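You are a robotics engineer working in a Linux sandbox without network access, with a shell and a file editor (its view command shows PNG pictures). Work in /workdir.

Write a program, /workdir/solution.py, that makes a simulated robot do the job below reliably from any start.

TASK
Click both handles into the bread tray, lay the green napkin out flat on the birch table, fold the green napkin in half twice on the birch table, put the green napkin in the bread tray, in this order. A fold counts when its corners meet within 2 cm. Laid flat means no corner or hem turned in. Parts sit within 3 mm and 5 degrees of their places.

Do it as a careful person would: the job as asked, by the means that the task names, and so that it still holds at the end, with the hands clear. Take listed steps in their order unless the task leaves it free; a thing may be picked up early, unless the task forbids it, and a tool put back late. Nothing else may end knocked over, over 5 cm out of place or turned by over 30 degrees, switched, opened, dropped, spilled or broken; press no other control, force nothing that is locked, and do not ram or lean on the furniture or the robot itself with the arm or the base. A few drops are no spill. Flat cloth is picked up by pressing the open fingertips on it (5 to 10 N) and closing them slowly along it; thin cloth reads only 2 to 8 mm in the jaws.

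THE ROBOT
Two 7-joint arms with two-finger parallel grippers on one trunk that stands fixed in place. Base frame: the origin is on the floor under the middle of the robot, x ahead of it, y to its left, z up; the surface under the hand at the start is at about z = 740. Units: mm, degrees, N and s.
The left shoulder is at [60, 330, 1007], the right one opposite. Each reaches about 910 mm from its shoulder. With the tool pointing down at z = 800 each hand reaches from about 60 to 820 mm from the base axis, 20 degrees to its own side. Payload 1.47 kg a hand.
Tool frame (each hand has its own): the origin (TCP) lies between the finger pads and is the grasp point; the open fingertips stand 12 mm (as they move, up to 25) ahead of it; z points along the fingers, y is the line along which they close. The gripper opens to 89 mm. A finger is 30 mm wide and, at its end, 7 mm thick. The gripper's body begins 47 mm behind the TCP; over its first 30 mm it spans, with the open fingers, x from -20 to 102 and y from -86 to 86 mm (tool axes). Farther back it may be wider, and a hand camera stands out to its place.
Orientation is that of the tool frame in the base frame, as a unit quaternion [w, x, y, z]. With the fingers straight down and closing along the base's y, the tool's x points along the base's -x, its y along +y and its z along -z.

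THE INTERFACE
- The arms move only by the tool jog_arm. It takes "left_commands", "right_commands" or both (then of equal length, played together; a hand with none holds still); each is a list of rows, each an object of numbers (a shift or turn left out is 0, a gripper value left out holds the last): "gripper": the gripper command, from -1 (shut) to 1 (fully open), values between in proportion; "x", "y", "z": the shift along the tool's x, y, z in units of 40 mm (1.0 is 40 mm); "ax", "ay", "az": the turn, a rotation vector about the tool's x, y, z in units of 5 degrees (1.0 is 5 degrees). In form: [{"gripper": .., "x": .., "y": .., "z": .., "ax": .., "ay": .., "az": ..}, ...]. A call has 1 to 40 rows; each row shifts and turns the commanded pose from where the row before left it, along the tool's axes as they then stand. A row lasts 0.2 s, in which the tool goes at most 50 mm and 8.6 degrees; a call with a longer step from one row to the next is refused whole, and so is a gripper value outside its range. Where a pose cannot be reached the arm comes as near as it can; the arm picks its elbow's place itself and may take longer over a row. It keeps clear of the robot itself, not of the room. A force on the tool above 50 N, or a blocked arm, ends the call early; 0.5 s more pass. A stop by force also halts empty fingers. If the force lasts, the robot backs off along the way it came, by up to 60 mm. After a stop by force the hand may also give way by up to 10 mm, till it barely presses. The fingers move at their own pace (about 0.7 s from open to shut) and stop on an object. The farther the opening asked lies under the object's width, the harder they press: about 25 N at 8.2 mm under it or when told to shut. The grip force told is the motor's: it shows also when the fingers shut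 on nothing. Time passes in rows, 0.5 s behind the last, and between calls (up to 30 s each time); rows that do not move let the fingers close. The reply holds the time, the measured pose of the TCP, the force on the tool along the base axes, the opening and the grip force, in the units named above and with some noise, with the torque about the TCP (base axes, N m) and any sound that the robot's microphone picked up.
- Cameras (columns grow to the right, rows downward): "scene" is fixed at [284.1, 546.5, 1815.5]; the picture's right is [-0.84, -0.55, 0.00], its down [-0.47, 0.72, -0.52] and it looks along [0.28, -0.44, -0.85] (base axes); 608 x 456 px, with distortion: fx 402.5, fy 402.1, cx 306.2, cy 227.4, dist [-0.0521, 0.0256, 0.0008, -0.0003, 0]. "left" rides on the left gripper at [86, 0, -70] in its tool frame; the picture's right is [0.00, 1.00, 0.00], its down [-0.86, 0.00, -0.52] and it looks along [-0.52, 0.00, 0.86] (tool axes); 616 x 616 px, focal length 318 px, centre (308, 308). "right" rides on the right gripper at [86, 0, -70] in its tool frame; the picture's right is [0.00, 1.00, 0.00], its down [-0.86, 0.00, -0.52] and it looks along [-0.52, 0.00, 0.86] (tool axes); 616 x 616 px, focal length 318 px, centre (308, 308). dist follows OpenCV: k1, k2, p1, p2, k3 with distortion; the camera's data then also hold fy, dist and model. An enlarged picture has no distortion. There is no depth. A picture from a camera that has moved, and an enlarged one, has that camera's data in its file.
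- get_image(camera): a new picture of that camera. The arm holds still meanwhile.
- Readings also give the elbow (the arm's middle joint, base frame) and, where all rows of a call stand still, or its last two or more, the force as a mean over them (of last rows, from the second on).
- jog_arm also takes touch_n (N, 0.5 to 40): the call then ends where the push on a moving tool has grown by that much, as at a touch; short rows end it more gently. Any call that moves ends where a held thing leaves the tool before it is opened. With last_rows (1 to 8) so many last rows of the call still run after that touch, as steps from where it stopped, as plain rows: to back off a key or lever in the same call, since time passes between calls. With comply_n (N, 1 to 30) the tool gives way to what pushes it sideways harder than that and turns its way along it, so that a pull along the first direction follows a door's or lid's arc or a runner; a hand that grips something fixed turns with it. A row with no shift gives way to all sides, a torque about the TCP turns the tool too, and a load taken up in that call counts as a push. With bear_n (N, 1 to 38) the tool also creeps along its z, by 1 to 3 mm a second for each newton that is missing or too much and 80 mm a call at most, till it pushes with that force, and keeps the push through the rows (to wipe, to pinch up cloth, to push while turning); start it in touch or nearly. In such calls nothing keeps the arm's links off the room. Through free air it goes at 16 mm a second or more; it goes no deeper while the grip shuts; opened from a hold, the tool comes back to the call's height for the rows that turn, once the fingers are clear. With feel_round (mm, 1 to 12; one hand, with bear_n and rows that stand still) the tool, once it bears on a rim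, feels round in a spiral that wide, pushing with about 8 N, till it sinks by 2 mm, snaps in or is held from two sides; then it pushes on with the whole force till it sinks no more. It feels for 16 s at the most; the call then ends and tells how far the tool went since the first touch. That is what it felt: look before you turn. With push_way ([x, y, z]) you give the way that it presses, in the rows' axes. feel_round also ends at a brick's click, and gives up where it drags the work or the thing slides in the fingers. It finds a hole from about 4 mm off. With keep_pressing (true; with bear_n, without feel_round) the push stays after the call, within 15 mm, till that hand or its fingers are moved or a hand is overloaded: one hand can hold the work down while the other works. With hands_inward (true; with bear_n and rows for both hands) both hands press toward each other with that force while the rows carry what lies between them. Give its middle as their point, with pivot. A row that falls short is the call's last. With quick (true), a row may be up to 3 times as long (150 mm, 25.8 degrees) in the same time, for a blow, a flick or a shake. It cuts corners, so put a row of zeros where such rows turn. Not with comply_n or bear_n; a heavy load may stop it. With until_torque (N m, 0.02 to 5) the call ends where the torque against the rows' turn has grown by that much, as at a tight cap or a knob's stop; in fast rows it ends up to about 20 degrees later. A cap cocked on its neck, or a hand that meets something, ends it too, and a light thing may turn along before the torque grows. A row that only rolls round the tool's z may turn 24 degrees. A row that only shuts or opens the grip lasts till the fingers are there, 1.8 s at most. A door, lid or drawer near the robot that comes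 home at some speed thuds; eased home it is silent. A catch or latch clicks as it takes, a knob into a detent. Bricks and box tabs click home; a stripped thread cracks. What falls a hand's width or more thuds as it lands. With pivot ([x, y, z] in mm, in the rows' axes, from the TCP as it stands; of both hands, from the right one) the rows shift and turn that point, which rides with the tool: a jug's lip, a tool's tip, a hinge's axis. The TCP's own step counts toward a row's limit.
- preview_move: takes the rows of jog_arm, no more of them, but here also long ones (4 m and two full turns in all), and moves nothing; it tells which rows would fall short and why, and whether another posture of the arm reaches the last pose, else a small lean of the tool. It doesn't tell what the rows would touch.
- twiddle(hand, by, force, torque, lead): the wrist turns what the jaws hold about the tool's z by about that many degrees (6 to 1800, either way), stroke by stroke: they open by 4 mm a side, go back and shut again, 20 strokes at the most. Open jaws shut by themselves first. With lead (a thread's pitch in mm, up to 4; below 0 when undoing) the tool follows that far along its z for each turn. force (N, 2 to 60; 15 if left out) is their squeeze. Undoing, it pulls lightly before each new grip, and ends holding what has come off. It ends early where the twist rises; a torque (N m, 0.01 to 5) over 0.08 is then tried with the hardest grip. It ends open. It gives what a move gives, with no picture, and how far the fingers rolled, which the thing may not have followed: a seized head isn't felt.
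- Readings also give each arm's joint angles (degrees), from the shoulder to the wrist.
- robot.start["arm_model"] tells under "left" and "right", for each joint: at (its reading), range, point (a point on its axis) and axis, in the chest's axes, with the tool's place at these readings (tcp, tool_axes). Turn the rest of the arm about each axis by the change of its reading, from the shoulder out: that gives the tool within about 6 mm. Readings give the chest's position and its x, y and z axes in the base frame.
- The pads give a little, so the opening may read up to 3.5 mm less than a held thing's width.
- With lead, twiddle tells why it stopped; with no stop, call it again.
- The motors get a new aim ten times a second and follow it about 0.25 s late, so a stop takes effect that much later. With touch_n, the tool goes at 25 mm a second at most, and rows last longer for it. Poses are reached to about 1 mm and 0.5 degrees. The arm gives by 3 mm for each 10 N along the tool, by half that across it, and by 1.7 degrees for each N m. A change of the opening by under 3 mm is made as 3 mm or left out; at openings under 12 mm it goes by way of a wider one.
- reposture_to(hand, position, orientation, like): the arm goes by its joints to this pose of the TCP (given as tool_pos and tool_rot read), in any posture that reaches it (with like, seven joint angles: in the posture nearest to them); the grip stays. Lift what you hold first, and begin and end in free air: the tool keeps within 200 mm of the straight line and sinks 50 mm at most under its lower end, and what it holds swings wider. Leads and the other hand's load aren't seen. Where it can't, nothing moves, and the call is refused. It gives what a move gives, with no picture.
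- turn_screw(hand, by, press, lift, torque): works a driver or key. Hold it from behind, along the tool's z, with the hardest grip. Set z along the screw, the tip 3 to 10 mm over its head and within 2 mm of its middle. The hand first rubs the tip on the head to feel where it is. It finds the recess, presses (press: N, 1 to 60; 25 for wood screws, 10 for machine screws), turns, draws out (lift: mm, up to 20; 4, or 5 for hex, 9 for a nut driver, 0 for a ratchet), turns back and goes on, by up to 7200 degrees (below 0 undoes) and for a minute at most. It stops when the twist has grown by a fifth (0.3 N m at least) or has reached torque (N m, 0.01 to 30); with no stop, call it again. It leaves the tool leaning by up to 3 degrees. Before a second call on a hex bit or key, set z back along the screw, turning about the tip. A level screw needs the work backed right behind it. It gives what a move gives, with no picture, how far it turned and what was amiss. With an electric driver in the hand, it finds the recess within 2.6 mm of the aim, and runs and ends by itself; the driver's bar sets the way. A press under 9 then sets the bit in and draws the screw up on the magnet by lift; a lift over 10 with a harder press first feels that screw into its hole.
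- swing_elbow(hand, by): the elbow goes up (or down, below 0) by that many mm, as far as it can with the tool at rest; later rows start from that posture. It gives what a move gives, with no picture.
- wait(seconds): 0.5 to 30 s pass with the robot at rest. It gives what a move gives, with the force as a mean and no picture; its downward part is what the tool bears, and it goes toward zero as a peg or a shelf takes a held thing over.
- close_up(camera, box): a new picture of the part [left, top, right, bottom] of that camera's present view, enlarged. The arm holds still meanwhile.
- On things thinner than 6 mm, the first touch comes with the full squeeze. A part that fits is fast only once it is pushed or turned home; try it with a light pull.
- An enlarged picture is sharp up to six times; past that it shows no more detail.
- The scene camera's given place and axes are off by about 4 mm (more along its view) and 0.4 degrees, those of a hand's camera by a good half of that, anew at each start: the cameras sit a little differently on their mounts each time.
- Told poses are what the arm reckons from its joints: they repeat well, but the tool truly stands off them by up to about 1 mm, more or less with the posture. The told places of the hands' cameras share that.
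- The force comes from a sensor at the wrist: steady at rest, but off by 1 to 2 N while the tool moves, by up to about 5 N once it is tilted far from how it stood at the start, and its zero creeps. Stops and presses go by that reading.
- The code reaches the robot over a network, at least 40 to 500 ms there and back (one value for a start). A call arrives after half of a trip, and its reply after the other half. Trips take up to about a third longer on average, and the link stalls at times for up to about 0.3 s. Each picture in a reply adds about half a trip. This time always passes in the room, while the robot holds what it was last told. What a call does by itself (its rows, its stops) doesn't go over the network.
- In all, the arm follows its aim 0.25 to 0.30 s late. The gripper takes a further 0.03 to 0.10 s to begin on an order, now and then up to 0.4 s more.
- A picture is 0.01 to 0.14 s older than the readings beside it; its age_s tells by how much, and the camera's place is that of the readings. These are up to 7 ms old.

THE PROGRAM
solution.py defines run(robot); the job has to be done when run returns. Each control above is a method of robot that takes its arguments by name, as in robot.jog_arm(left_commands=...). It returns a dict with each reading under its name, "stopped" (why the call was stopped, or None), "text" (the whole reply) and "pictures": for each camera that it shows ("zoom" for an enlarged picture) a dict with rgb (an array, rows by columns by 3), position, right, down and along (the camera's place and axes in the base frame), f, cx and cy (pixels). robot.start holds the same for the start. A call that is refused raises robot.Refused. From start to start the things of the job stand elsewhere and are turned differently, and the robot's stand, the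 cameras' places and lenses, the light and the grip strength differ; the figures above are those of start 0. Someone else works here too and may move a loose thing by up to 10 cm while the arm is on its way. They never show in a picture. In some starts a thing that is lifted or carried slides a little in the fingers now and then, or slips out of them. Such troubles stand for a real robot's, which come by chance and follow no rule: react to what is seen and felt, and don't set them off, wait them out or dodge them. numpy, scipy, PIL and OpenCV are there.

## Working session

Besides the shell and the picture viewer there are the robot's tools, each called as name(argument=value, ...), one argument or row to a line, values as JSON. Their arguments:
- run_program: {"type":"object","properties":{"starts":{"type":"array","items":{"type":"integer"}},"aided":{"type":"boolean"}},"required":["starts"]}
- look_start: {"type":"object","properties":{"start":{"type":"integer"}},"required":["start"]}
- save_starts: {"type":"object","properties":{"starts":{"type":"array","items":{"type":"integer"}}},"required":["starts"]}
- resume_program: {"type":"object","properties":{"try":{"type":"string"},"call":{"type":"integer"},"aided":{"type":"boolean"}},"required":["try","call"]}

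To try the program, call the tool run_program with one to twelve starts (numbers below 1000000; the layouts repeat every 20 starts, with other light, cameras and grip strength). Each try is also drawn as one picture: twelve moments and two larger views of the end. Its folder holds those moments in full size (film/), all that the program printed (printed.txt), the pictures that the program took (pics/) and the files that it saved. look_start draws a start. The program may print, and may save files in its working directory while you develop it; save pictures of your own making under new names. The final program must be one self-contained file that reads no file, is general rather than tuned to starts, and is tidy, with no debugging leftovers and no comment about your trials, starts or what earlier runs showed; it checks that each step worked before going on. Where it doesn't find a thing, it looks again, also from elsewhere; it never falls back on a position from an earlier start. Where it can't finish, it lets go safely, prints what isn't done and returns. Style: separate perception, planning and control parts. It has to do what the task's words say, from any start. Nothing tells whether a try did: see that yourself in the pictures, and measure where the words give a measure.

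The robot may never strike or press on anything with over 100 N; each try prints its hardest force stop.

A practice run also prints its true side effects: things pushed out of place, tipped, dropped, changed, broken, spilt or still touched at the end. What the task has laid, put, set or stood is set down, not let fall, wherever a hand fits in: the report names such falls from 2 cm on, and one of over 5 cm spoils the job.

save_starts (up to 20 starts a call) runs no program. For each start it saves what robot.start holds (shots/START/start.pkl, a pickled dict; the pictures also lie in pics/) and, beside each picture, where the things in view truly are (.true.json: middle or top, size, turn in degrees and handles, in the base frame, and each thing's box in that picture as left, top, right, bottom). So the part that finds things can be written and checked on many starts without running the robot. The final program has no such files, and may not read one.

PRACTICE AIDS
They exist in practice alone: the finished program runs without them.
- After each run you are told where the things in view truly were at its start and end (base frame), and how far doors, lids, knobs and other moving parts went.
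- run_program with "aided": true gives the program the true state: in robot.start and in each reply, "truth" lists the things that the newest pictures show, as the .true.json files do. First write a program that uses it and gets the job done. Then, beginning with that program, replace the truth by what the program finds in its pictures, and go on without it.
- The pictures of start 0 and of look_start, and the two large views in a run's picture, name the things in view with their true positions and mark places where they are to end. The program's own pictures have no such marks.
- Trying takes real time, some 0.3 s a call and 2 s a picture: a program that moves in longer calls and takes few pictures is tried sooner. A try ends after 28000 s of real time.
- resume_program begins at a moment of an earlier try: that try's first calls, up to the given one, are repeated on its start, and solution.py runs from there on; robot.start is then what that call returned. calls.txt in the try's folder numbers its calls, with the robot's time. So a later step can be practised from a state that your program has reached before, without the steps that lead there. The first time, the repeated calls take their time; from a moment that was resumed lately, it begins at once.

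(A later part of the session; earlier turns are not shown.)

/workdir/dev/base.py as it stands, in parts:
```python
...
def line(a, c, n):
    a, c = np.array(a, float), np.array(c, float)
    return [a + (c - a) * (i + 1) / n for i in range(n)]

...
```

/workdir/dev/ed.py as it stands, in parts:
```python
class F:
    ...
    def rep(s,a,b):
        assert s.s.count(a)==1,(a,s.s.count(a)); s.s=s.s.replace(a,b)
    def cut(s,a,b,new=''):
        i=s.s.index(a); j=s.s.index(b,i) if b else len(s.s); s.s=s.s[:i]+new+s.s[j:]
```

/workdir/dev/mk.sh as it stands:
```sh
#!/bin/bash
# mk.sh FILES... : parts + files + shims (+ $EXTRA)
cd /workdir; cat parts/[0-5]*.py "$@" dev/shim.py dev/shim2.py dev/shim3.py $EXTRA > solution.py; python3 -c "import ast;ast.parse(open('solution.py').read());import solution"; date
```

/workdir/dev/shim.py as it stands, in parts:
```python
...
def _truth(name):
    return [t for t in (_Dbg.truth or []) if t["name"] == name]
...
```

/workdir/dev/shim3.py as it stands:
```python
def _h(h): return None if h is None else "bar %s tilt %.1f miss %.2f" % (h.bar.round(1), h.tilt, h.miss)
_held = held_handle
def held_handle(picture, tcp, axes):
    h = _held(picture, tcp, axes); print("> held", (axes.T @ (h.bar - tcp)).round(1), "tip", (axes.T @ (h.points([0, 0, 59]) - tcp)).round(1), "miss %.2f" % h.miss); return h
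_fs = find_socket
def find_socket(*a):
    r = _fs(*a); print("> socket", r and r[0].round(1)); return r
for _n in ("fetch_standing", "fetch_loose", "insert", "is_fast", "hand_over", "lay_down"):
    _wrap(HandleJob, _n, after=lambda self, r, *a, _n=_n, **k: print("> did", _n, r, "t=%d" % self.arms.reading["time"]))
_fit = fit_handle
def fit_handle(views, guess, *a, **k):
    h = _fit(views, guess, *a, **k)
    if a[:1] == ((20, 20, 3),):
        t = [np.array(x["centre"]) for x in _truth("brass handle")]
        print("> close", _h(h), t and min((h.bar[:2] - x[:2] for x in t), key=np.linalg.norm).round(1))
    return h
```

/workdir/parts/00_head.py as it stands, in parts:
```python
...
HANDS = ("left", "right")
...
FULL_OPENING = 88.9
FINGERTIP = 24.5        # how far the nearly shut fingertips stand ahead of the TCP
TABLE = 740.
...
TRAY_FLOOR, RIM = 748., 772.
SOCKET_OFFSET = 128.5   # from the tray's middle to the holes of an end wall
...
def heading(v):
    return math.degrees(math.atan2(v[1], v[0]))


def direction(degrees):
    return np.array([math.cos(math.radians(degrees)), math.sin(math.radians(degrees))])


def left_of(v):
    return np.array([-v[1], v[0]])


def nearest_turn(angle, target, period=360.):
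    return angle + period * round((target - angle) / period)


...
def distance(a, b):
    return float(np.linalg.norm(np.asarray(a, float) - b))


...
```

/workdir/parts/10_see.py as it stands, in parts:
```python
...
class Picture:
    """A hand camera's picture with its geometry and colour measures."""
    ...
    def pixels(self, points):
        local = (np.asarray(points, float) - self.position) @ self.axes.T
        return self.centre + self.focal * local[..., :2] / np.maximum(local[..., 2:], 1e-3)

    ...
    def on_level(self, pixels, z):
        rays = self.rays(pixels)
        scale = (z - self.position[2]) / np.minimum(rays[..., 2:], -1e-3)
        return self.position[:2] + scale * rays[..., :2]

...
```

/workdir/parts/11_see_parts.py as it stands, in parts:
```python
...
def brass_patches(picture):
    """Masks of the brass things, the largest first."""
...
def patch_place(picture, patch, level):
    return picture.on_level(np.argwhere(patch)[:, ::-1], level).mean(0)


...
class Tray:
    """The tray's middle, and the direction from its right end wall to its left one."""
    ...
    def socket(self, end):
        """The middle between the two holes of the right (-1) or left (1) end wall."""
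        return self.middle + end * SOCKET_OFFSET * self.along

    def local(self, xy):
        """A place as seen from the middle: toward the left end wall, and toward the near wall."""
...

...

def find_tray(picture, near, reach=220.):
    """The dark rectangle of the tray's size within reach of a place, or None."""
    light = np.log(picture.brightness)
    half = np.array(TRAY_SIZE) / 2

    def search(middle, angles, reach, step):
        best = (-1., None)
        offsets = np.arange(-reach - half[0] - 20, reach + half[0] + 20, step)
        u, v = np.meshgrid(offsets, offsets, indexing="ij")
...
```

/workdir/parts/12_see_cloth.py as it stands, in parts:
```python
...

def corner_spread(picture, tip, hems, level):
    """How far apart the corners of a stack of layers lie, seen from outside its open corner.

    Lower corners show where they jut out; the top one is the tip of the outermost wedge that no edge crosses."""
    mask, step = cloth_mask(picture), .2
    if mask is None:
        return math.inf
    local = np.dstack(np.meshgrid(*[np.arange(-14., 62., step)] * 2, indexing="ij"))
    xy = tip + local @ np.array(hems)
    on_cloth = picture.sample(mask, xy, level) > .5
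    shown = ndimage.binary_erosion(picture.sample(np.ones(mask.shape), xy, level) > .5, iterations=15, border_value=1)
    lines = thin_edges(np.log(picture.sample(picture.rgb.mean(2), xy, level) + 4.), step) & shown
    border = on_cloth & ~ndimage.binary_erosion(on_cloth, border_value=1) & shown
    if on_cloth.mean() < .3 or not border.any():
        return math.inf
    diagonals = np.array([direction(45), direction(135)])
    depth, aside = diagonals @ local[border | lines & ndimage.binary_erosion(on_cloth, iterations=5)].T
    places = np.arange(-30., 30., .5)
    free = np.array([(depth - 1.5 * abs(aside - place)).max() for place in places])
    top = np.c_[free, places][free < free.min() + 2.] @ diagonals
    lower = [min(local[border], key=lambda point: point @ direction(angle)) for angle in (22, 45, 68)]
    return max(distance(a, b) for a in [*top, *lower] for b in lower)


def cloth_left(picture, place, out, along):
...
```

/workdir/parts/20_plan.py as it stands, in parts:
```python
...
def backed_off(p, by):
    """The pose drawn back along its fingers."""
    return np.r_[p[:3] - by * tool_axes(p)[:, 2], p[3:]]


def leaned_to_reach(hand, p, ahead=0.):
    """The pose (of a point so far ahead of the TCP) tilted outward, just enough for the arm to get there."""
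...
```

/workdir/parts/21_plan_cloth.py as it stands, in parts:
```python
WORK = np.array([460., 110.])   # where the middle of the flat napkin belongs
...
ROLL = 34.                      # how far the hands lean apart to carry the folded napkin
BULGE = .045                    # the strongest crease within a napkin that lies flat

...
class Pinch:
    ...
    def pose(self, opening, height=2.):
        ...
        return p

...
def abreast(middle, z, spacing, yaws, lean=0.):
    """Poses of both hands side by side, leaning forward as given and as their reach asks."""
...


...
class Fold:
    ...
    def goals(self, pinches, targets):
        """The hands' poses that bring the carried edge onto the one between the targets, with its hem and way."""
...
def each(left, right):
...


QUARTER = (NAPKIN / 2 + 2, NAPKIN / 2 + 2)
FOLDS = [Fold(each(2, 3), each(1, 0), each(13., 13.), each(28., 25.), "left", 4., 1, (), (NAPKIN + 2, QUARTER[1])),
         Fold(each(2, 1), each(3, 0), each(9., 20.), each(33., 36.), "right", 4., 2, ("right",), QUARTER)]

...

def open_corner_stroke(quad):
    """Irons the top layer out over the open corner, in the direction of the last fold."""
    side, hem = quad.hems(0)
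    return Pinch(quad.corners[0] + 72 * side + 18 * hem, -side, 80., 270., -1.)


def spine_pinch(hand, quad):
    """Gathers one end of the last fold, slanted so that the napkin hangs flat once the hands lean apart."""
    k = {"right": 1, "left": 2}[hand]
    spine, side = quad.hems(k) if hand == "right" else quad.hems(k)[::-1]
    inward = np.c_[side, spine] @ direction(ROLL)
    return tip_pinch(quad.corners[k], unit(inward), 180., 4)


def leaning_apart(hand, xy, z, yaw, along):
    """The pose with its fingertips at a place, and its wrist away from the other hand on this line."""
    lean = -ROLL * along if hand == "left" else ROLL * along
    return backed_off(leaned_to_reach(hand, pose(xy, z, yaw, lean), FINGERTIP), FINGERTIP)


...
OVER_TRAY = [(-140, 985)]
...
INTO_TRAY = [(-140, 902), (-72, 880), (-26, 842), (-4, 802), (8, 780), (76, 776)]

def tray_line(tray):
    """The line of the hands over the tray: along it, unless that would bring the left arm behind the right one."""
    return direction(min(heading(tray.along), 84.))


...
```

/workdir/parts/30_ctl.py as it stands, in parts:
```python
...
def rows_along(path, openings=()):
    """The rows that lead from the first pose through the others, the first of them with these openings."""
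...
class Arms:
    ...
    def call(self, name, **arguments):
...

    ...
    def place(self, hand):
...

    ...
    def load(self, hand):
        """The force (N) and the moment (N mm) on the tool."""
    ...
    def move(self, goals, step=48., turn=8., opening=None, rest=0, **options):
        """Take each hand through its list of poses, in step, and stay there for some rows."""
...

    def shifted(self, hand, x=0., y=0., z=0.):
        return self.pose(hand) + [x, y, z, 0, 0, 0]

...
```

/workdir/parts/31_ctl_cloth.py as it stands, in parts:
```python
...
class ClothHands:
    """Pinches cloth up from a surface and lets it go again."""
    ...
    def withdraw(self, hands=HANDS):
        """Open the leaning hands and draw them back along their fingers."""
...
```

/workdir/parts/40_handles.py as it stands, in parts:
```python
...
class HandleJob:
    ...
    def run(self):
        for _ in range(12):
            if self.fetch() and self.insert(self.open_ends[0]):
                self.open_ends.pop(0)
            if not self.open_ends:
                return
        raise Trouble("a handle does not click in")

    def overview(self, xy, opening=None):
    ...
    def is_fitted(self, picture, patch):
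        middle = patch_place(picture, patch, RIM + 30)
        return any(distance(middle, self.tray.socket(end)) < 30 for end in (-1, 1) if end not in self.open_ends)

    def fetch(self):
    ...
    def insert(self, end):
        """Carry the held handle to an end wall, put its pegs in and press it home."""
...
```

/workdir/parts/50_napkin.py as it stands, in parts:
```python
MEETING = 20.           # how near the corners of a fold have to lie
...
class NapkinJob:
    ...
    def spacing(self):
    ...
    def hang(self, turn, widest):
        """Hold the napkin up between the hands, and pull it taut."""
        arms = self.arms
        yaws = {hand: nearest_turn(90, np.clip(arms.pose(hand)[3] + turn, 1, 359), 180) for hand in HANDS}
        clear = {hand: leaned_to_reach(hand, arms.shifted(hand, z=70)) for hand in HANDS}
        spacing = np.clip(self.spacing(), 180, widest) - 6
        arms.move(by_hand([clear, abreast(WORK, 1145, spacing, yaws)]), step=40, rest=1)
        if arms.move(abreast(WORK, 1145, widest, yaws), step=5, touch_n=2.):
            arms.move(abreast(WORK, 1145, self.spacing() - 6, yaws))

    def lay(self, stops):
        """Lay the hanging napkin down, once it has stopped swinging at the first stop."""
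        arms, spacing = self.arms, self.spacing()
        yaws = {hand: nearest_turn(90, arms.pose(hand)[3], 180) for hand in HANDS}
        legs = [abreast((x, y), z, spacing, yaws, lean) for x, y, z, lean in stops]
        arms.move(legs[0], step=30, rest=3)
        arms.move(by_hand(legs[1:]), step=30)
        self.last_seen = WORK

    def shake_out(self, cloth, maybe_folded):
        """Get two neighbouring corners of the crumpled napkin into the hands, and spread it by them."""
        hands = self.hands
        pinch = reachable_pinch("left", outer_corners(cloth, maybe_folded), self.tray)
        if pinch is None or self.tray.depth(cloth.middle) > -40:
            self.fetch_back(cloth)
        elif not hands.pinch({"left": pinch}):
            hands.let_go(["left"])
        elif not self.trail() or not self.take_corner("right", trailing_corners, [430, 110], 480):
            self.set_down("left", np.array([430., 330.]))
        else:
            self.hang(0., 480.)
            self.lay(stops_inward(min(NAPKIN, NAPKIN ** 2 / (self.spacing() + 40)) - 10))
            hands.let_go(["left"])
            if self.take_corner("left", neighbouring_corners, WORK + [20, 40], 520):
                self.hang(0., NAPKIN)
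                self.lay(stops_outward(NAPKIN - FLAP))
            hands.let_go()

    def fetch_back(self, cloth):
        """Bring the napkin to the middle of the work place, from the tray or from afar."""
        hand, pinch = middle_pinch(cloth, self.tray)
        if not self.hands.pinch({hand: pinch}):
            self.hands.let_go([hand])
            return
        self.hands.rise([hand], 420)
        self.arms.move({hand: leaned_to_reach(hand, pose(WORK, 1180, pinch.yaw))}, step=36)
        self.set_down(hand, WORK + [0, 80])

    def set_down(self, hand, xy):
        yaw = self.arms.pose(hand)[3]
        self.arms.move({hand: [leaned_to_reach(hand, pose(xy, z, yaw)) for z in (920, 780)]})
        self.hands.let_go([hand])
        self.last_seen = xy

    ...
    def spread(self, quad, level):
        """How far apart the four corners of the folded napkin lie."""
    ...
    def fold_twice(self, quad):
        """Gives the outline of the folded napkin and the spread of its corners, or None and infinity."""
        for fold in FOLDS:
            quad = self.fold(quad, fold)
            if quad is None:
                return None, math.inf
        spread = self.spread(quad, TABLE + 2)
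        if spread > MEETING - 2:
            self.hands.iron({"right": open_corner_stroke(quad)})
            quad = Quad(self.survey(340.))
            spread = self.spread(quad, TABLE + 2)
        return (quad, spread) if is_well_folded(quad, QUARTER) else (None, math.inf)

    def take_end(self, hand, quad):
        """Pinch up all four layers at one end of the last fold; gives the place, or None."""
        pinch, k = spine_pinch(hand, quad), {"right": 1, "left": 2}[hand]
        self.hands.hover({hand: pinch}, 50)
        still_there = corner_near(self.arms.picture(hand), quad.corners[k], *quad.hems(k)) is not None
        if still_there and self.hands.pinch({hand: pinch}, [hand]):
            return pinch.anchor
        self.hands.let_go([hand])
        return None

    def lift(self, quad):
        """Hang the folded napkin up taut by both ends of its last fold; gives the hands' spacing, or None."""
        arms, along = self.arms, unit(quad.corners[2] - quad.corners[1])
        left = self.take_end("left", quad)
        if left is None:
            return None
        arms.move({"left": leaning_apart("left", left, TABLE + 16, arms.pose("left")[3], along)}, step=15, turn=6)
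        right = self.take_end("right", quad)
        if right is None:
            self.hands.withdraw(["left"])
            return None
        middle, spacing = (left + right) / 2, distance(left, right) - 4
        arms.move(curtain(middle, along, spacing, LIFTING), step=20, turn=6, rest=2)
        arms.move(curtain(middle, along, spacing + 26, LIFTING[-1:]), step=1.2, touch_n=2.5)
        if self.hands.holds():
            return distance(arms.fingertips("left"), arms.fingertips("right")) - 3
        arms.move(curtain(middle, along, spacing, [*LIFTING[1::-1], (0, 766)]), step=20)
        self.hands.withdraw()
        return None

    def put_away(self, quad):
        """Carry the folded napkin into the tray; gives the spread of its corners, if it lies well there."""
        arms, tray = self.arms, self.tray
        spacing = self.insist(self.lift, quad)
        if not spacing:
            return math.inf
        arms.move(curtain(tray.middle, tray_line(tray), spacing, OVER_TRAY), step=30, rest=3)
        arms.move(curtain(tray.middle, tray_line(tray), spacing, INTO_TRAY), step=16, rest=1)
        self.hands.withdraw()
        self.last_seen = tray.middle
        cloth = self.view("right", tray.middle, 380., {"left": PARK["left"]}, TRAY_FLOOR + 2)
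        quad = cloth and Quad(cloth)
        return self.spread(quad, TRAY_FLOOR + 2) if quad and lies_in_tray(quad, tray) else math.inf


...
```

```bash
cd /workdir; python3 - <<'EOF'
import glob,json,numpy as np,cv2
exec(''.join(open(f).read() for f in sorted(glob.glob('/workdir/parts/[0-2]*.py'))))
f='/workdir/runs/078_start34/pics/029_right.png'
d=json.load(open(f[:-3]+'json')); d['rgb']=cv2.imread(f)[...,::-1]; P=Picture(d)
im=cv2.imread(f); m=im.copy()
for p in brass_patches(P): m[p]=(255,0,255)
cv2.imwrite('tmp/m.png',np.hstack([im,m]))
EOF
cat > dev/xR.py <<'EOF'


def curtain(middle, along, spacing, stops):
    def hold(hand, side, yaw, beyond, z, back=0.):
        lean = -side * ROLL * along + back * left_of(along)
        p = pose(middle + side * spacing / 2 * along - beyond * left_of(along), z, nearest_turn(heading(along), yaw, 180), lean)
        return backed_off(leaned_to_reach(hand, p, FINGERTIP), FINGERTIP)
    return {hand: [hold(hand, side, yaw, *stop) for stop in stops] for hand, side, yaw in zip(HANDS, (1, -1), (90, 270))}

def do_job(arms, open_steps):
    t = [x for x in _truth("bread tray") if "centre" in x][0]
    tray = Tray(np.array(t["centre"][:2]), direction(t["yaw"] + 180))
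    arms.move(curtain(np.array([435., 22]), direction(90), 260, [(-60, 1000)]), opening=2)
    arms.move(curtain(np.array([435., 22]), direction(90), 150, [(-5, 800), (-60, 985)]))
    out = []
    for back in (20, 30):
        for far in (-205, -180):
            stops = [(-100, 985, back), (far, 985, back), (far, 850, back), (far + 40, 822, back * .7), (-120, 808, back / 4), (-50, 792), (76, 776)]
            g = curtain(tray.middle, tray_line(tray), 150, stops)
            r = arms.call("preview_move", **{h + "_commands": rows_along([arms.pose(h), *g[h]]) for h in HANDS})
            print("> preview", back, far, r["text"], {k: v for k, v in r.items() if k != "text"})
            out.append("short" in r["text"] or "out of" in r["text"])
    res = []
    for stop in [(-100, 985, 20), (-205, 985, 20), (-205, 850, 20), (-165, 822, 14), (-120, 808, 5), (-50, 792), (76, 776)]:
        s = arms.move(curtain(tray.middle, tray_line(tray), 150, [stop]), step=30)
        g = curtain(tray.middle, tray_line(tray), 150, [stop])
        res.append([round(distance(arms.place(h), g[h][0][:3])) for h in HANDS])
    print("! ", out, res)
    ClothHands(arms).withdraw()
def stand_clear(arms): pass
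EOF
EXTRA=dev/xR.py bash dev/mk.sh
```

```text
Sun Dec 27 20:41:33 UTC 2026
```

View /workdir/tmp/m.png

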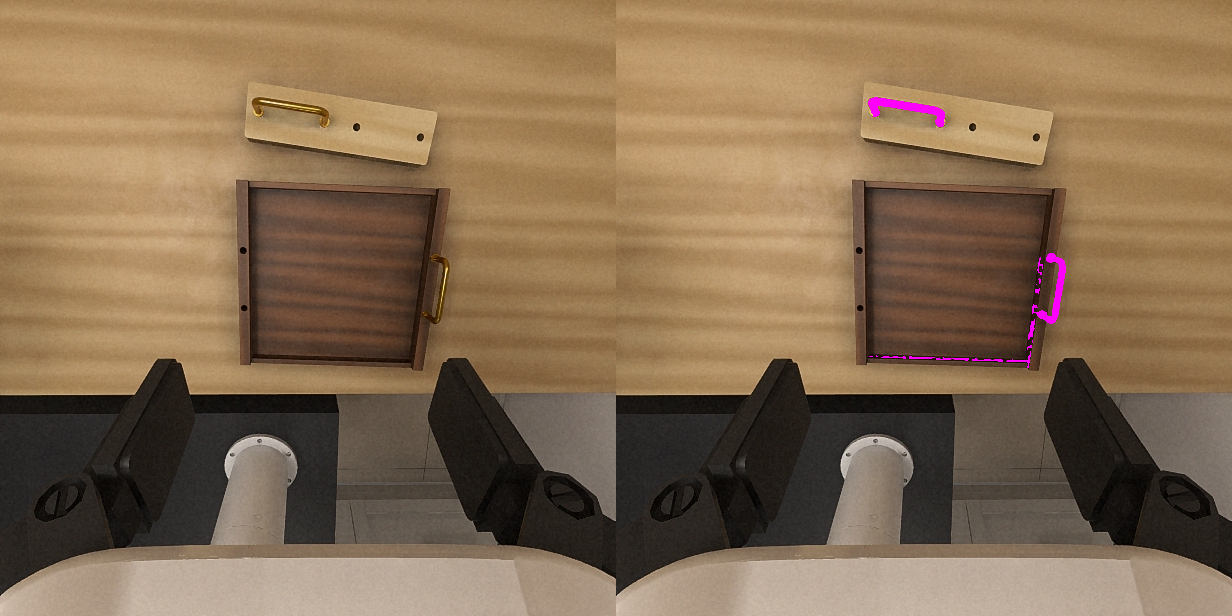

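run_program(
  starts=[27,29,32,37],
  aided=true,
)

```text
start 27: the program ran to its end; ended at 27 s after 15 calls; force stops 0; side effects: none; picture: runs/079_start27/film.png
truly, at the start (base frame, mm): bread tray middle [359.0, -350.0, 756.0], turned -84.0 degrees; brass handle middle [586.0, -410.0, 779.0], turned -167.0 degrees; brass handle middle [559.0, -293.0, 779.0], turned -167.0 degrees; green napkin middle [513.0, 373.0, 761.0], its own corners [[432.0, 320.0, 741.0], [472.0, 429.0, 742.0], [465.0, 409.0, 775.0], [659.0, 320.0, 744.0]], 22% lying open; birch table top [596.0, -280.0, 740.0], turned -90.0 degrees; bread tray top [359.0, -350.0, 748.0], turned -84.0 degrees; handle block middle [573.0, -351.0, 753.0], turned -77.0 degrees
truly, at the end (base frame, mm): bread tray middle [345.0, -270.0, 756.0], turned -82.0 degrees; brass handle middle [586.0, -410.0, 779.0], turned -167.0 degrees; brass handle middle [559.0, -293.0, 779.0], turned -167.0 degrees; green napkin middle [513.0, 373.0, 761.0], its own corners [[432.0, 320.0, 741.0], [472.0, 429.0, 742.0], [465.0, 409.0, 775.0], [659.0, 320.0, 744.0]], 22% lying open; birch table top [596.0, -280.0, 740.0], turned -90.0 degrees; bread tray top [345.0, -270.0, 748.0], turned -82.0 degrees; handle block middle [573.0, -351.0, 753.0], turned -77.0 degrees
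real 55 s; !  [False, False, False, False] [[1, 1], [1, 1], [1, 1], [0, 0], [1, 1], [2, 1], [2, 1]]

start 29: the program ran to its end; ended at 26 s after 15 calls; force stops 0; side effects: none; picture: runs/079_start29/film.png
truly, at the start (base frame, mm): bread tray middle [356.0, -317.0, 756.0], turned -96.0 degrees; brass handle middle [582.0, -409.0, 779.0], turned -175.0 degrees; brass handle middle [571.0, -289.0, 779.0], turned -175.0 degrees; green napkin middle [470.0, 330.0, 760.0], its own corners [[381.0, 290.0, 741.0], [422.0, 406.0, 741.0], [448.0, 357.0, 774.0], [529.0, 254.0, 741.0]], 23% lying open; birch table top [596.0, -280.0, 740.0], turned -90.0 degrees; bread tray top [356.0, -317.0, 748.0], turned -96.0 degrees; handle block middle [576.0, -349.0, 753.0], turned -85.0 degrees
truly, at the end (base frame, mm): bread tray middle [381.0, -386.0, 756.0], turned -96.0 degrees; brass handle middle [582.0, -409.0, 779.0], turned -175.0 degrees; brass handle middle [571.0, -289.0, 779.0], turned -175.0 degrees; green napkin middle [470.0, 330.0, 760.0], its own corners [[381.0, 290.0, 741.0], [422.0, 406.0, 741.0], [448.0, 357.0, 774.0], [529.0, 254.0, 741.0]], 23% lying open; birch table top [596.0, -280.0, 740.0], turned -90.0 degrees; bread tray top [381.0, -386.0, 748.0], turned -96.0 degrees; handle block middle [576.0, -349.0, 753.0], turned -85.0 degrees
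real 52 s; !  [False, False, False, False] [[2, 1], [1, 1], [1, 1], [1, 0], [1, 1], [1, 0], [1, 1]]

start 32: the program ran to its end; ended at 28 s after 15 calls; force stops 0; side effects: none; picture: runs/079_start32/film.png
truly, at the start (base frame, mm): bread tray middle [379.0, -484.0, 756.0], turned -84.0 degrees; brass handle middle [583.0, -563.0, 779.0], turned -179.0 degrees; brass handle middle [581.0, -443.0, 779.0], turned -179.0 degrees; green napkin middle [462.0, 168.0, 761.0], its own corners [[370.0, 119.0, 741.0], [414.0, 233.0, 741.0], [447.0, 192.0, 771.0], [514.0, 76.0, 741.0]], 21% lying open; birch table top [596.0, -430.0, 740.0], turned -90.0 degrees; bread tray top [379.0, -484.0, 748.0], turned -84.0 degrees; handle block middle [582.0, -503.0, 753.0], turned -89.0 degrees
truly, at the end (base frame, mm): bread tray middle [379.0, -484.0, 756.0], turned -84.0 degrees; brass handle middle [583.0, -563.0, 779.0], turned -179.0 degrees; brass handle middle [581.0, -443.0, 779.0], turned -179.0 degrees; green napkin middle [462.0, 168.0, 761.0], its own corners [[370.0, 119.0, 741.0], [414.0, 233.0, 741.0], [447.0, 192.0, 771.0], [514.0, 76.0, 741.0]], 21% lying open; birch table top [596.0, -430.0, 740.0], turned -90.0 degrees; bread tray top [379.0, -484.0, 748.0], turned -84.0 degrees; handle block middle [582.0, -503.0, 753.0], turned -89.0 degrees
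real 55 s; !  [False, False, False, False] [[1, 2], [1, 1], [2, 1], [1, 1], [1, 1], [1, 1], [1, 1]]

start 37: the program ran to its end; ended at 27 s after 15 calls; force stops 0; side effects: none; picture: runs/079_start37/film.png
truly, at the start (base frame, mm): bread tray middle [360.0, -442.0, 756.0], turned -99.0 degrees; brass handle middle [556.0, -507.0, 779.0], turned 179.0 degrees; brass handle middle [558.0, -387.0, 779.0], turned 179.0 degrees; green napkin middle [505.0, 249.0, 759.0], its own corners [[421.0, 162.0, 741.0], [450.0, 301.0, 742.0], [489.0, 298.0, 769.0], [650.0, 170.0, 741.0]], 31% lying open; birch table top [596.0, -380.0, 740.0], turned -90.0 degrees; bread tray top [360.0, -442.0, 748.0], turned -99.0 degrees; handle block middle [557.0, -447.0, 753.0], turned -91.0 degrees
truly, at the end (base frame, mm): bread tray middle [360.0, -442.0, 756.0], turned -99.0 degrees; brass handle middle [556.0, -507.0, 779.0], turned 179.0 degrees; brass handle middle [558.0, -387.0, 779.0], turned 179.0 degrees; green napkin middle [505.0, 249.0, 759.0], its own corners [[421.0, 162.0, 741.0], [450.0, 301.0, 742.0], [489.0, 298.0, 769.0], [650.0, 170.0, 741.0]], 31% lying open; birch table top [596.0, -380.0, 740.0], turned -90.0 degrees; bread tray top [360.0, -442.0, 748.0], turned -99.0 degrees; handle block middle [557.0, -447.0, 753.0], turned -91.0 degrees
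real 57 s; !  [False, False, False, False] [[2, 1], [1, 1], [1, 1], [1, 1], [1, 1], [1, 1], [2, 1]]
```

```bash
cd /workdir; grep -v "^> preview" runs/079_start27/log.txt | sed -E 's/ M\[[^]]*\]//g; s/, /,/g; s/jog_arm//; s/ T \[\[.*//' | cut -c1-170; grep -m1 "^> preview" runs/079_start27/log.txt | cut -c1-400; ls runs/079_start27/film | head -20 | tr '\n' ' '; python3 - <<'EOF'
import cv2
im=cv2.imread('/workdir/runs/079_start27/film.png'); print(im.shape); s=1400/im.shape[1]; cv2.imwrite('/workdir/tmp/m.png',cv2.resize(im,None,fx=s,fy=s,interpolation=cv2.INTER_AREA))
EOF
```

```text
    #1 t=7.6   | l [375.5,165.2,1020.5,90.0,-0.1,-34.1] F[0.8,0.7,0.6] g0.8/0 | r [374.7,-121.6,1020.3,270.1,0.2,33.8] F[-0.1,0.0,0.4] g2.1/0
    #2 t=10.7   | l [375.1,111.0,1004.7,90.0,0.3,-33.9] F[0.6,0.2,0.5] g0.8/0 | r [375.4,-67.1,1005.8,269.8,0.1,34.2] F[0.0,0.0,0.7] g2.1/0
    #7 t=14.4   | l [276.3,-252.1,1004.7,83.9,-23.6,-31.6] F[0.9,2.3,0.0] g0.8/0 | r [258.7,-428.7,1004.5,263.8,-16.3,36.2] F[-0.1,0.6,1.0] g2.1/0
    #8 t=15.9   | l [171.9,-241.9,1004.2,83.9,-23.6,-31.8] F[0.5,1.4,0.3] g0.8/0 | r [153.3,-417.5,1003.6,264.1,-16.6,35.5] F[0.3,-0.3,0.3] g2.1/0
    #9 t=17.8   | l [173.1,-241.3,868.2,84.1,-23.3,-31.7] F[0.6,1.6,0.0] g0.8/0 | r [153.8,-416.6,868.9,264.1,-16.4,36.2] F[-0.1,0.1,0.4] g2.1/0
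    #10 t=18.9   | l [209.6,-245.2,841.9,84.2,-17.7,-32.3] F[0.7,1.3,0.4] g0.8/0 | r [191.4,-421.6,841.4,263.9,-10.4,35.0] F[0.1,0.8,0.4] g2.1/0
    #11 t=19.9   | l [251.3,-250.0,828.8,83.6,-8.4,-33.2] F[1.0,1.2,0.6] g0.8/0 | r [232.9,-425.7,828.2,264.0,-1.6,34.5] F[0.0,0.3,0.7] g2.1/0
    #12 t=21.2   | l [317.2,-256.8,811.2,84.2,-3.8,-33.8] F[1.0,0.9,1.1] g0.8/0 | r [299.8,-433.8,812.7,264.2,3.5,33.9] F[-0.1,-0.1,0.8] g2.1/0
    #13 t=23.2   | l [445.6,-268.5,797.5,84.1,-3.2,-33.6] F[0.8,0.6,0.8] g0.8/0 | r [425.5,-445.9,797.6,264.0,4.0,33.6] F[0.2,0.0,0.6] g2.1/0
!  [False,False,False,False] [[1,1],[1,1],[1,1],[0,0],[1,1],[2,1],[2,1]]
> laid [] [[40,109,1],[-7,-20,33]] [432,320,741] [0.8,2.1]
    #14 t=24.7   | l [445.1,-268.8,797.7,84.2,-3.2,-33.8] F[0.8,0.5,0.8] g26.0/0 | r [425.8,-446.2,797.5,264.0,4.0,33.6] F[0.1,0.2,0.6] g26.0/0
    #15 t=26.9   | l [448.5,-234.6,966.2,84.1,-3.1,-33.7] F[1.2,0.6,0.4] g26.0/0 | r [421.6,-480.1,967.4,263.8,4.0,33.5] F[-0.4,0.1,0.2] g26.0/0
> preview 20 -205 every row is in reach {'stopped': None, 'every row is in reach': '', 'truth': [{'name': 'bread tray', 'centre': [359.0, -350.0, 756.0], 'size': [272.0, 256.0, 32.0], 'yaw': -84.0, 'tilt': 0, 'foot_top_z': [740.0, 772.0]}, {'name': 'brass handle', 'centre': [586.0, -410.0, 779.0], 'size': [12.0, 92.0, 65.0], 'yaw': -167.0, 'tilt': 0, 'foot_top_z': [746.0, 811.0]}, {'name': 'brass 
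00_0s.png 01_0s.png 02_8s.png 03_8s.png 04_14s.png 05_14s.png 06_20s.png 07_20s.png 08_27s.png 09_27s.png 10_27s.png 11_27s.png (1000, 1280, 3)
```

View /workdir/tmp/m.png

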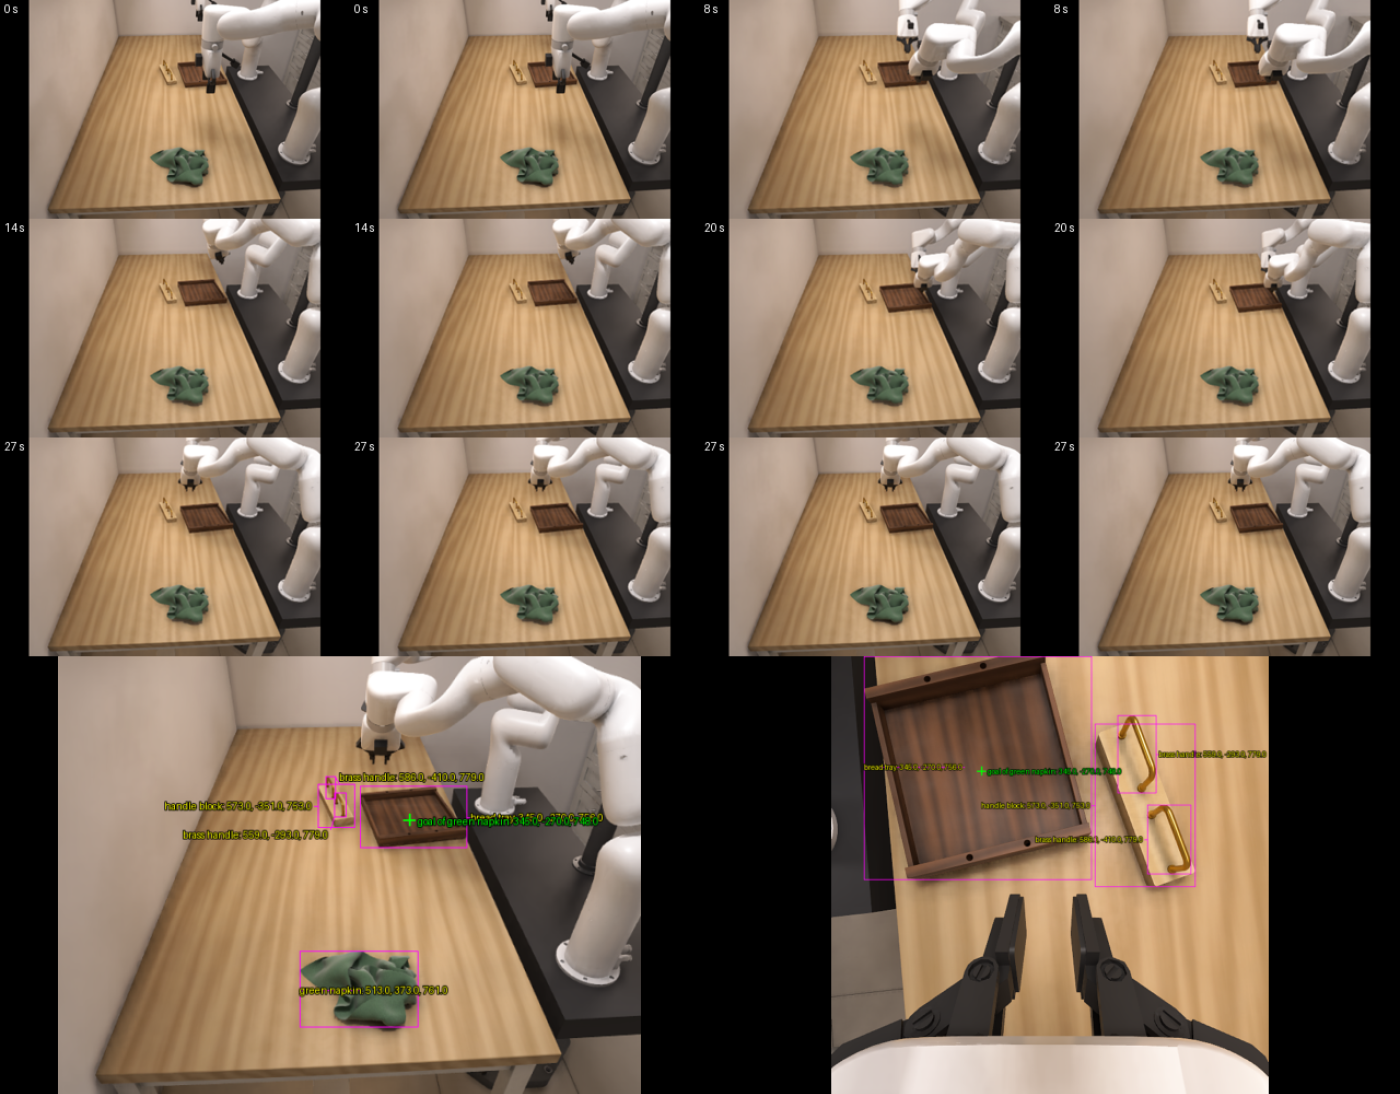

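```bash
cd /workdir; cat > tmp/e.py <<'EOF'
import sys; sys.path.insert(0,'dev')
from ed import F
with F('parts/21_plan_cloth.py') as f:
    f.rep('each(28., 25.), "left", 4., 1,','each(24., 29.5), "left", 1., 1,')
    f.rep('each(33., 36.), "right", 4., 2,','each(33., 33.5), "right", 0., 2,')
    f.cut('def open_corner_stroke','def spine_pinch','')
    f.cut('def leaning_apart','def tray_line','''def leaning_apart(hand, xy, z, yaw, along, back=0.):
    """The pose with its fingertips at a place and tilted back, its wrist away from the other hand on this line."""
    lean = (-ROLL if hand == "left" else ROLL) * along + back * left_of(along)
    return backed_off(leaned_to_reach(hand, pose(xy, z, yaw, lean), FINGERTIP), FINGERTIP)


def curtain(middle, along, spacing, stops):
    """Both hands' poses with the folded napkin between them, at stops (beyond the middle, z, tilt back)."""
    return {hand: [leaning_apart(hand, middle + side * spacing / 2 * along - beyond * left_of(along), z,
                                 nearest_turn(heading(along), yaw, 180), along, back) for beyond, z, back in stops]
            for hand, side, yaw in zip(HANDS, (1, -1), (90, 270))}


LIFTING = [(-5, 790, 0), (-40, 860, 0), (-60, 985, 0)]
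SETTING_BACK = [(-150, 985, 0), (-150, 890, 0), (0, 766, 0)]


def over_tray(before):
    """The stops that bring the hanging napkin this far before the tray's middle."""
    return [(-100, 985, 20), (-before, 985, 20), (-before, 915, 20)]


def into_tray(before):
    """The stops that draw it in low over the near rim, which wipes the slack out of its layers."""
    return [(-before, 890, 20), (-135, 815, 8), (-100, 799, 0), (0, 784, 0), (76, 776, 0)]


''')
    f.rep('''BULGE = .045 ''','''NEAREST = 228.                  # the least spacing of upright hands whose cameras may face each other
BULGE = .045 ''')
with F('parts/30_ctl.py') as f:
    f.rep('''    def shifted(self''','''    def reaches(self, goals, **options):
        """Move; tells whether the hands got to their last poses."""
        self.move(goals, **options)
        return all(distance(self.place(hand), route[-1][:3]) < 8 for hand, route in goals.items())

    def shifted(self''')
with F('parts/50_napkin.py') as f:
    f.rep("np.clip(self.spacing(), 180, widest) - 6","np.clip(self.spacing() - 6, NEAREST, widest - 6)")
    f.rep("abreast(WORK, 1145, self.spacing() - 6, yaws)","abreast(WORK, 1145, max(self.spacing() - 6, NEAREST), yaws)")
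    f.rep("arms, spacing = self.arms, self.spacing()","arms, spacing = self.arms, max(self.spacing(), NEAREST)")
    f.rep('self.set_down("left", np.array([430., 330.]))','self.set_down("left")')
    f.rep("self.set_down(hand, WORK + [0, 80])","self.set_down(hand)")
    f.rep("""    def set_down(self, hand, xy):
        yaw = self.arms.pose(hand)[3]
""","""    def set_down(self, hand):
        xy, yaw = WORK + [0, 60], self.arms.pose(hand)[3]
""")
    f.cut("        spread = self.spread(quad, TABLE + 2)\n        if spread > MEETING - 2:","    def take_end","        return quad, self.spread(quad, TABLE + 2)\n\n")
    f.rep("""        arms.move(curtain(middle, along, spacing, [*LIFTING[1::-1], (0, 766)]), step=20)
        self.hands.withdraw()
        return None
""","""        self.set_back(middle, along, spacing)
        return None

    def set_back(self, middle, along, spacing):
        self.arms.move(curtain(middle, along, spacing, SETTING_BACK), step=20)
        self.hands.withdraw()
""")
    f.rep("""        arms.move(curtain(tray.middle, tray_line(tray), spacing, OVER_TRAY), step=30, rest=3)
        arms.move(curtain(tray.middle, tray_line(tray), spacing, INTO_TRAY), step=16, rest=1)
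        self.hands.withdraw()
""","""        line = tray.middle, tray_line(tray), spacing
        if not any(arms.reaches(curtain(*line, over_tray(before)), step=30, rest=3)
                   and arms.reaches(curtain(*line, into_tray(before)), step=16, touch_n=12) for before in (205, 150)):
            arms.move(curtain(*line, over_tray(100)[:1]), step=30)
            self.set_back(WORK, direction(90), spacing)
            return math.inf
        self.hands.withdraw()
""")
with F('parts/11_see_parts.py') as f:
    f.rep('''def find_tray(''','''def stands_in_wall(picture, patch, tray, end):
    """Whether the patch is a handle on an end wall of the tray."""
    places = tray.local(picture.on_level(np.argwhere(patch)[:, ::-1], RIM + 30)) - [end * SOCKET_OFFSET, 0]
    return np.all(abs(places) < [26, 62], axis=1).mean() > .3


def find_tray(''')
with F('parts/40_handles.py') as f:
    f.rep("""                self.open_ends.pop(0)
            if not self.open_ends:
""","""                self.open_ends = self.open_ends[1:] or self.bare_ends()
            if not self.open_ends:
""")
    f.rep("""        middle = patch_place(picture, patch, RIM + 30)
        return any(distance(middle, self.tray.socket(end)) < 30 for end in (-1, 1) if end not in self.open_ends)
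""","""        return any(stands_in_wall(picture, patch, self.tray, end) for end in (-1, 1) if end not in self.open_ends)

    def bare_ends(self):
        \"\"\"The end walls on which no handle shows from either of two places.\"\"\"
        ends, middle = [-1, 1], self.tray.middle
        for shift in ([70, 0], [110, 40]):
            if ends:
                picture = self.overview(middle + shift, FULL_OPENING)
                ends = [end for end in ends
                        if not any(stands_in_wall(picture, patch, self.tray, end) for patch in brass_patches(picture))]
        return ends
""")
with F('parts/12_see_cloth.py') as f:
    f.rep('''def corner_spread(''','''def jutting_corners(mask, arm):
    """The pixels (row, column) at which the mask's outline turns sharply within this many pixels."""
    contours, _ = cv2.findContours(mask.astype(np.uint8), cv2.RETR_EXTERNAL, cv2.CHAIN_APPROX_NONE)
    outline = max(contours, key=len)[:, 0, ::-1]
    chords = (np.roll(outline, arm, 0) + np.roll(outline, -arm, 0)) // 2
    heights = np.linalg.norm(outline - chords, axis=1) * mask[tuple(chords.T)]
    return outline[(heights == ndimage.maximum_filter1d(heights, 2 * arm, mode="wrap")) & (heights > .42 * arm)]


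def corner_spread(''')
    f.rep("""    lower = [min(local[border], key=lambda point: point @ direction(angle)) for angle in (22, 45, 68)]
""","""    lower = [min(local[border], key=lambda point: point @ direction(angle)) for angle in (22, 45, 68)]
    lower += [local[row, column] for row, column in jutting_corners(on_cloth, 14)
              if border[row, column] and local[row, column].max() < 55]
""")
EOF
python3 tmp/e.py && python3 dev/kv.py '078*/k_*.pkl' | sed 's/k_0//g; s/true /T/g; s/ est /E/g'; python3 - <<'EOF'
import glob,json,numpy as np,cv2
exec(''.join(open(f).read() for f in sorted(glob.glob('/workdir/parts/[0-2]*.py'))))
for r in sorted(glob.glob('/workdir/runs/078_start*')):
    out=[]
    for f in sorted(glob.glob(r+'/pics/*right.json'))[1:]:
        d=json.load(open(f))
        if d['position'][2]<1100 or d['position'][1]>-280 or d['f']>330 or abs(d['right'][1])<.97: continue
        d['rgb']=cv2.imread(f[:-4]+'png')[...,::-1]; P=Picture(d); t=find_tray(P,(450,-410))
        out.append(''.join(str(int(any(stands_in_wall(P,p,t,e) for p in brass_patches(P)))) for e in (-1,1)) if t else '--')
    print(r[-2:],out,end='; ')
EOF
```

```text
21/1t T25E27; 21/2t T27E29; 23/1t T17E23; 23/2t T17E22; 25/1t T17E17; 25/2y T28E32; 25/3t T20E20; 25/4t T21E19; 25/5y T67E19; 27/1t T12E50; 28/1t T27E30; 28/2t T27E31; 28/3y T30E22; 28/4t T15E8; 28/5y T49E54; 30/1t T32E37; 30/2t T34E39; 30/3t T37E22; 30/4t T35E21; 30/5y T40E21; 31/1t T21E25; 31/2t T22E24; 31/3t T38E33; 31/4t T35E31; 31/5y T39E37; 32/1t T38E40; 32/2t T36E33; 32/3t T35E32; 33/1t T14E8; 33/2y T30E32; 34/1t T20E23; 34/2t T24E29; 34/3y T34E43; 36/1t T26E20; 36/2t T26E21; 36/3y T32E24; 36/4t T26E29; 36/5t T27E20; 36/6y T20E19; 37/1t T18E26; 37/2t T19E25; 37/3y T16E22; 21 ['00', '10']; 23 ['00', '10']; 25 ['00',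 '10', '11', '11']; 27 ['00', '10', '11', '11', '11', '11']; 28 ['00', '10', '11']; 30 ['00', '10', '11', '10', '11', '11']; 31 ['00', '10', '11']; 32 ['00', '10', '11']; 33 ['00', '10', '11']; 34 ['00', '10']; 36 ['00', '10', '11', '11', '11', '11']; 37 ['00', '10', '11']; 
```

```bash
cd /workdir && wc -l parts/*.py && cat dev/mk.sh && cat dev/xA.py && ls dev
```

```text
  106 parts/00_head.py
  152 parts/10_see.py
  237 parts/11_see_parts.py
  138 parts/12_see_cloth.py
   94 parts/20_plan.py
  305 parts/21_plan_cloth.py
  122 parts/30_ctl.py
  109 parts/31_ctl_cloth.py
    4 parts/39_job.py
  272 parts/40_handles.py
  341 parts/50_napkin.py
 1880 total
#!/bin/bash
# mk.sh FILES... : parts + files + shims (+ $EXTRA)
cd /workdir; cat parts/[0-5]*.py "$@" dev/shim.py dev/shim2.py dev/shim3.py $EXTRA > solution.py; python3 -c "import ast;ast.parse(open('solution.py').read());import solution"; date


LAST_BEGINNING = 660.
TIME_LIMIT = 920.
_fold_twice = NapkinJob.fold_twice
def _ft(self, quad):
    q, s = _fold_twice(self, quad)
    print("! twice", round(min(s, 999)), "t=%d" % self.arms.time, _rel().replace(", ", ","))
    if q and MEETING < s < 32 and self.arms.time < 560:      # data on the carry
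        self.put_away(q)
    return q, s
NapkinJob.fold_twice = _ft
base.py
brief.py
brief.sh
common.py
drift.py
e1.py
e10.py
e11.py
e12.py
e13.py
e14.py
e15.py
e16.py
e17.py
e18.py
e19.py
e2.py
e20.py
e21.py
e22.py
e23.py
e24.py
e25.py
e26.py
e27.py
e28.py
e29.py
e3.py
e30.py
e31.py
e32.py
e33.py
e34.py
e35.py
e36.py
e37.py
e38.py
e39.py
e4.py
e40.py
e41.py
e42.py
e43.py
e44.py
e45.py
e46.py
e47.py
e5.py
e6.py
e7.py
e8.py
e9.py
ed.py
flaws.py
folds.py
grips.py
h1.py
h2.py
kv.py
l2.py
l3.py
last.py
last.sh
layers.py
lib.py
mk.sh
mock.py
mock2.py
mont.py
n1.py
old
pics.py
rej.py
sheet.py
shim.py
shim2.py
shim3.py
show.sh
sn.py
snaps.py
t1.py
t2.py
t3.py
t4.py
t5.py
t6.py
t7.py
t8.py
t9.py
t_col.py
x1.py
xA.py
xH.py
xR.py
zoomc.py
```

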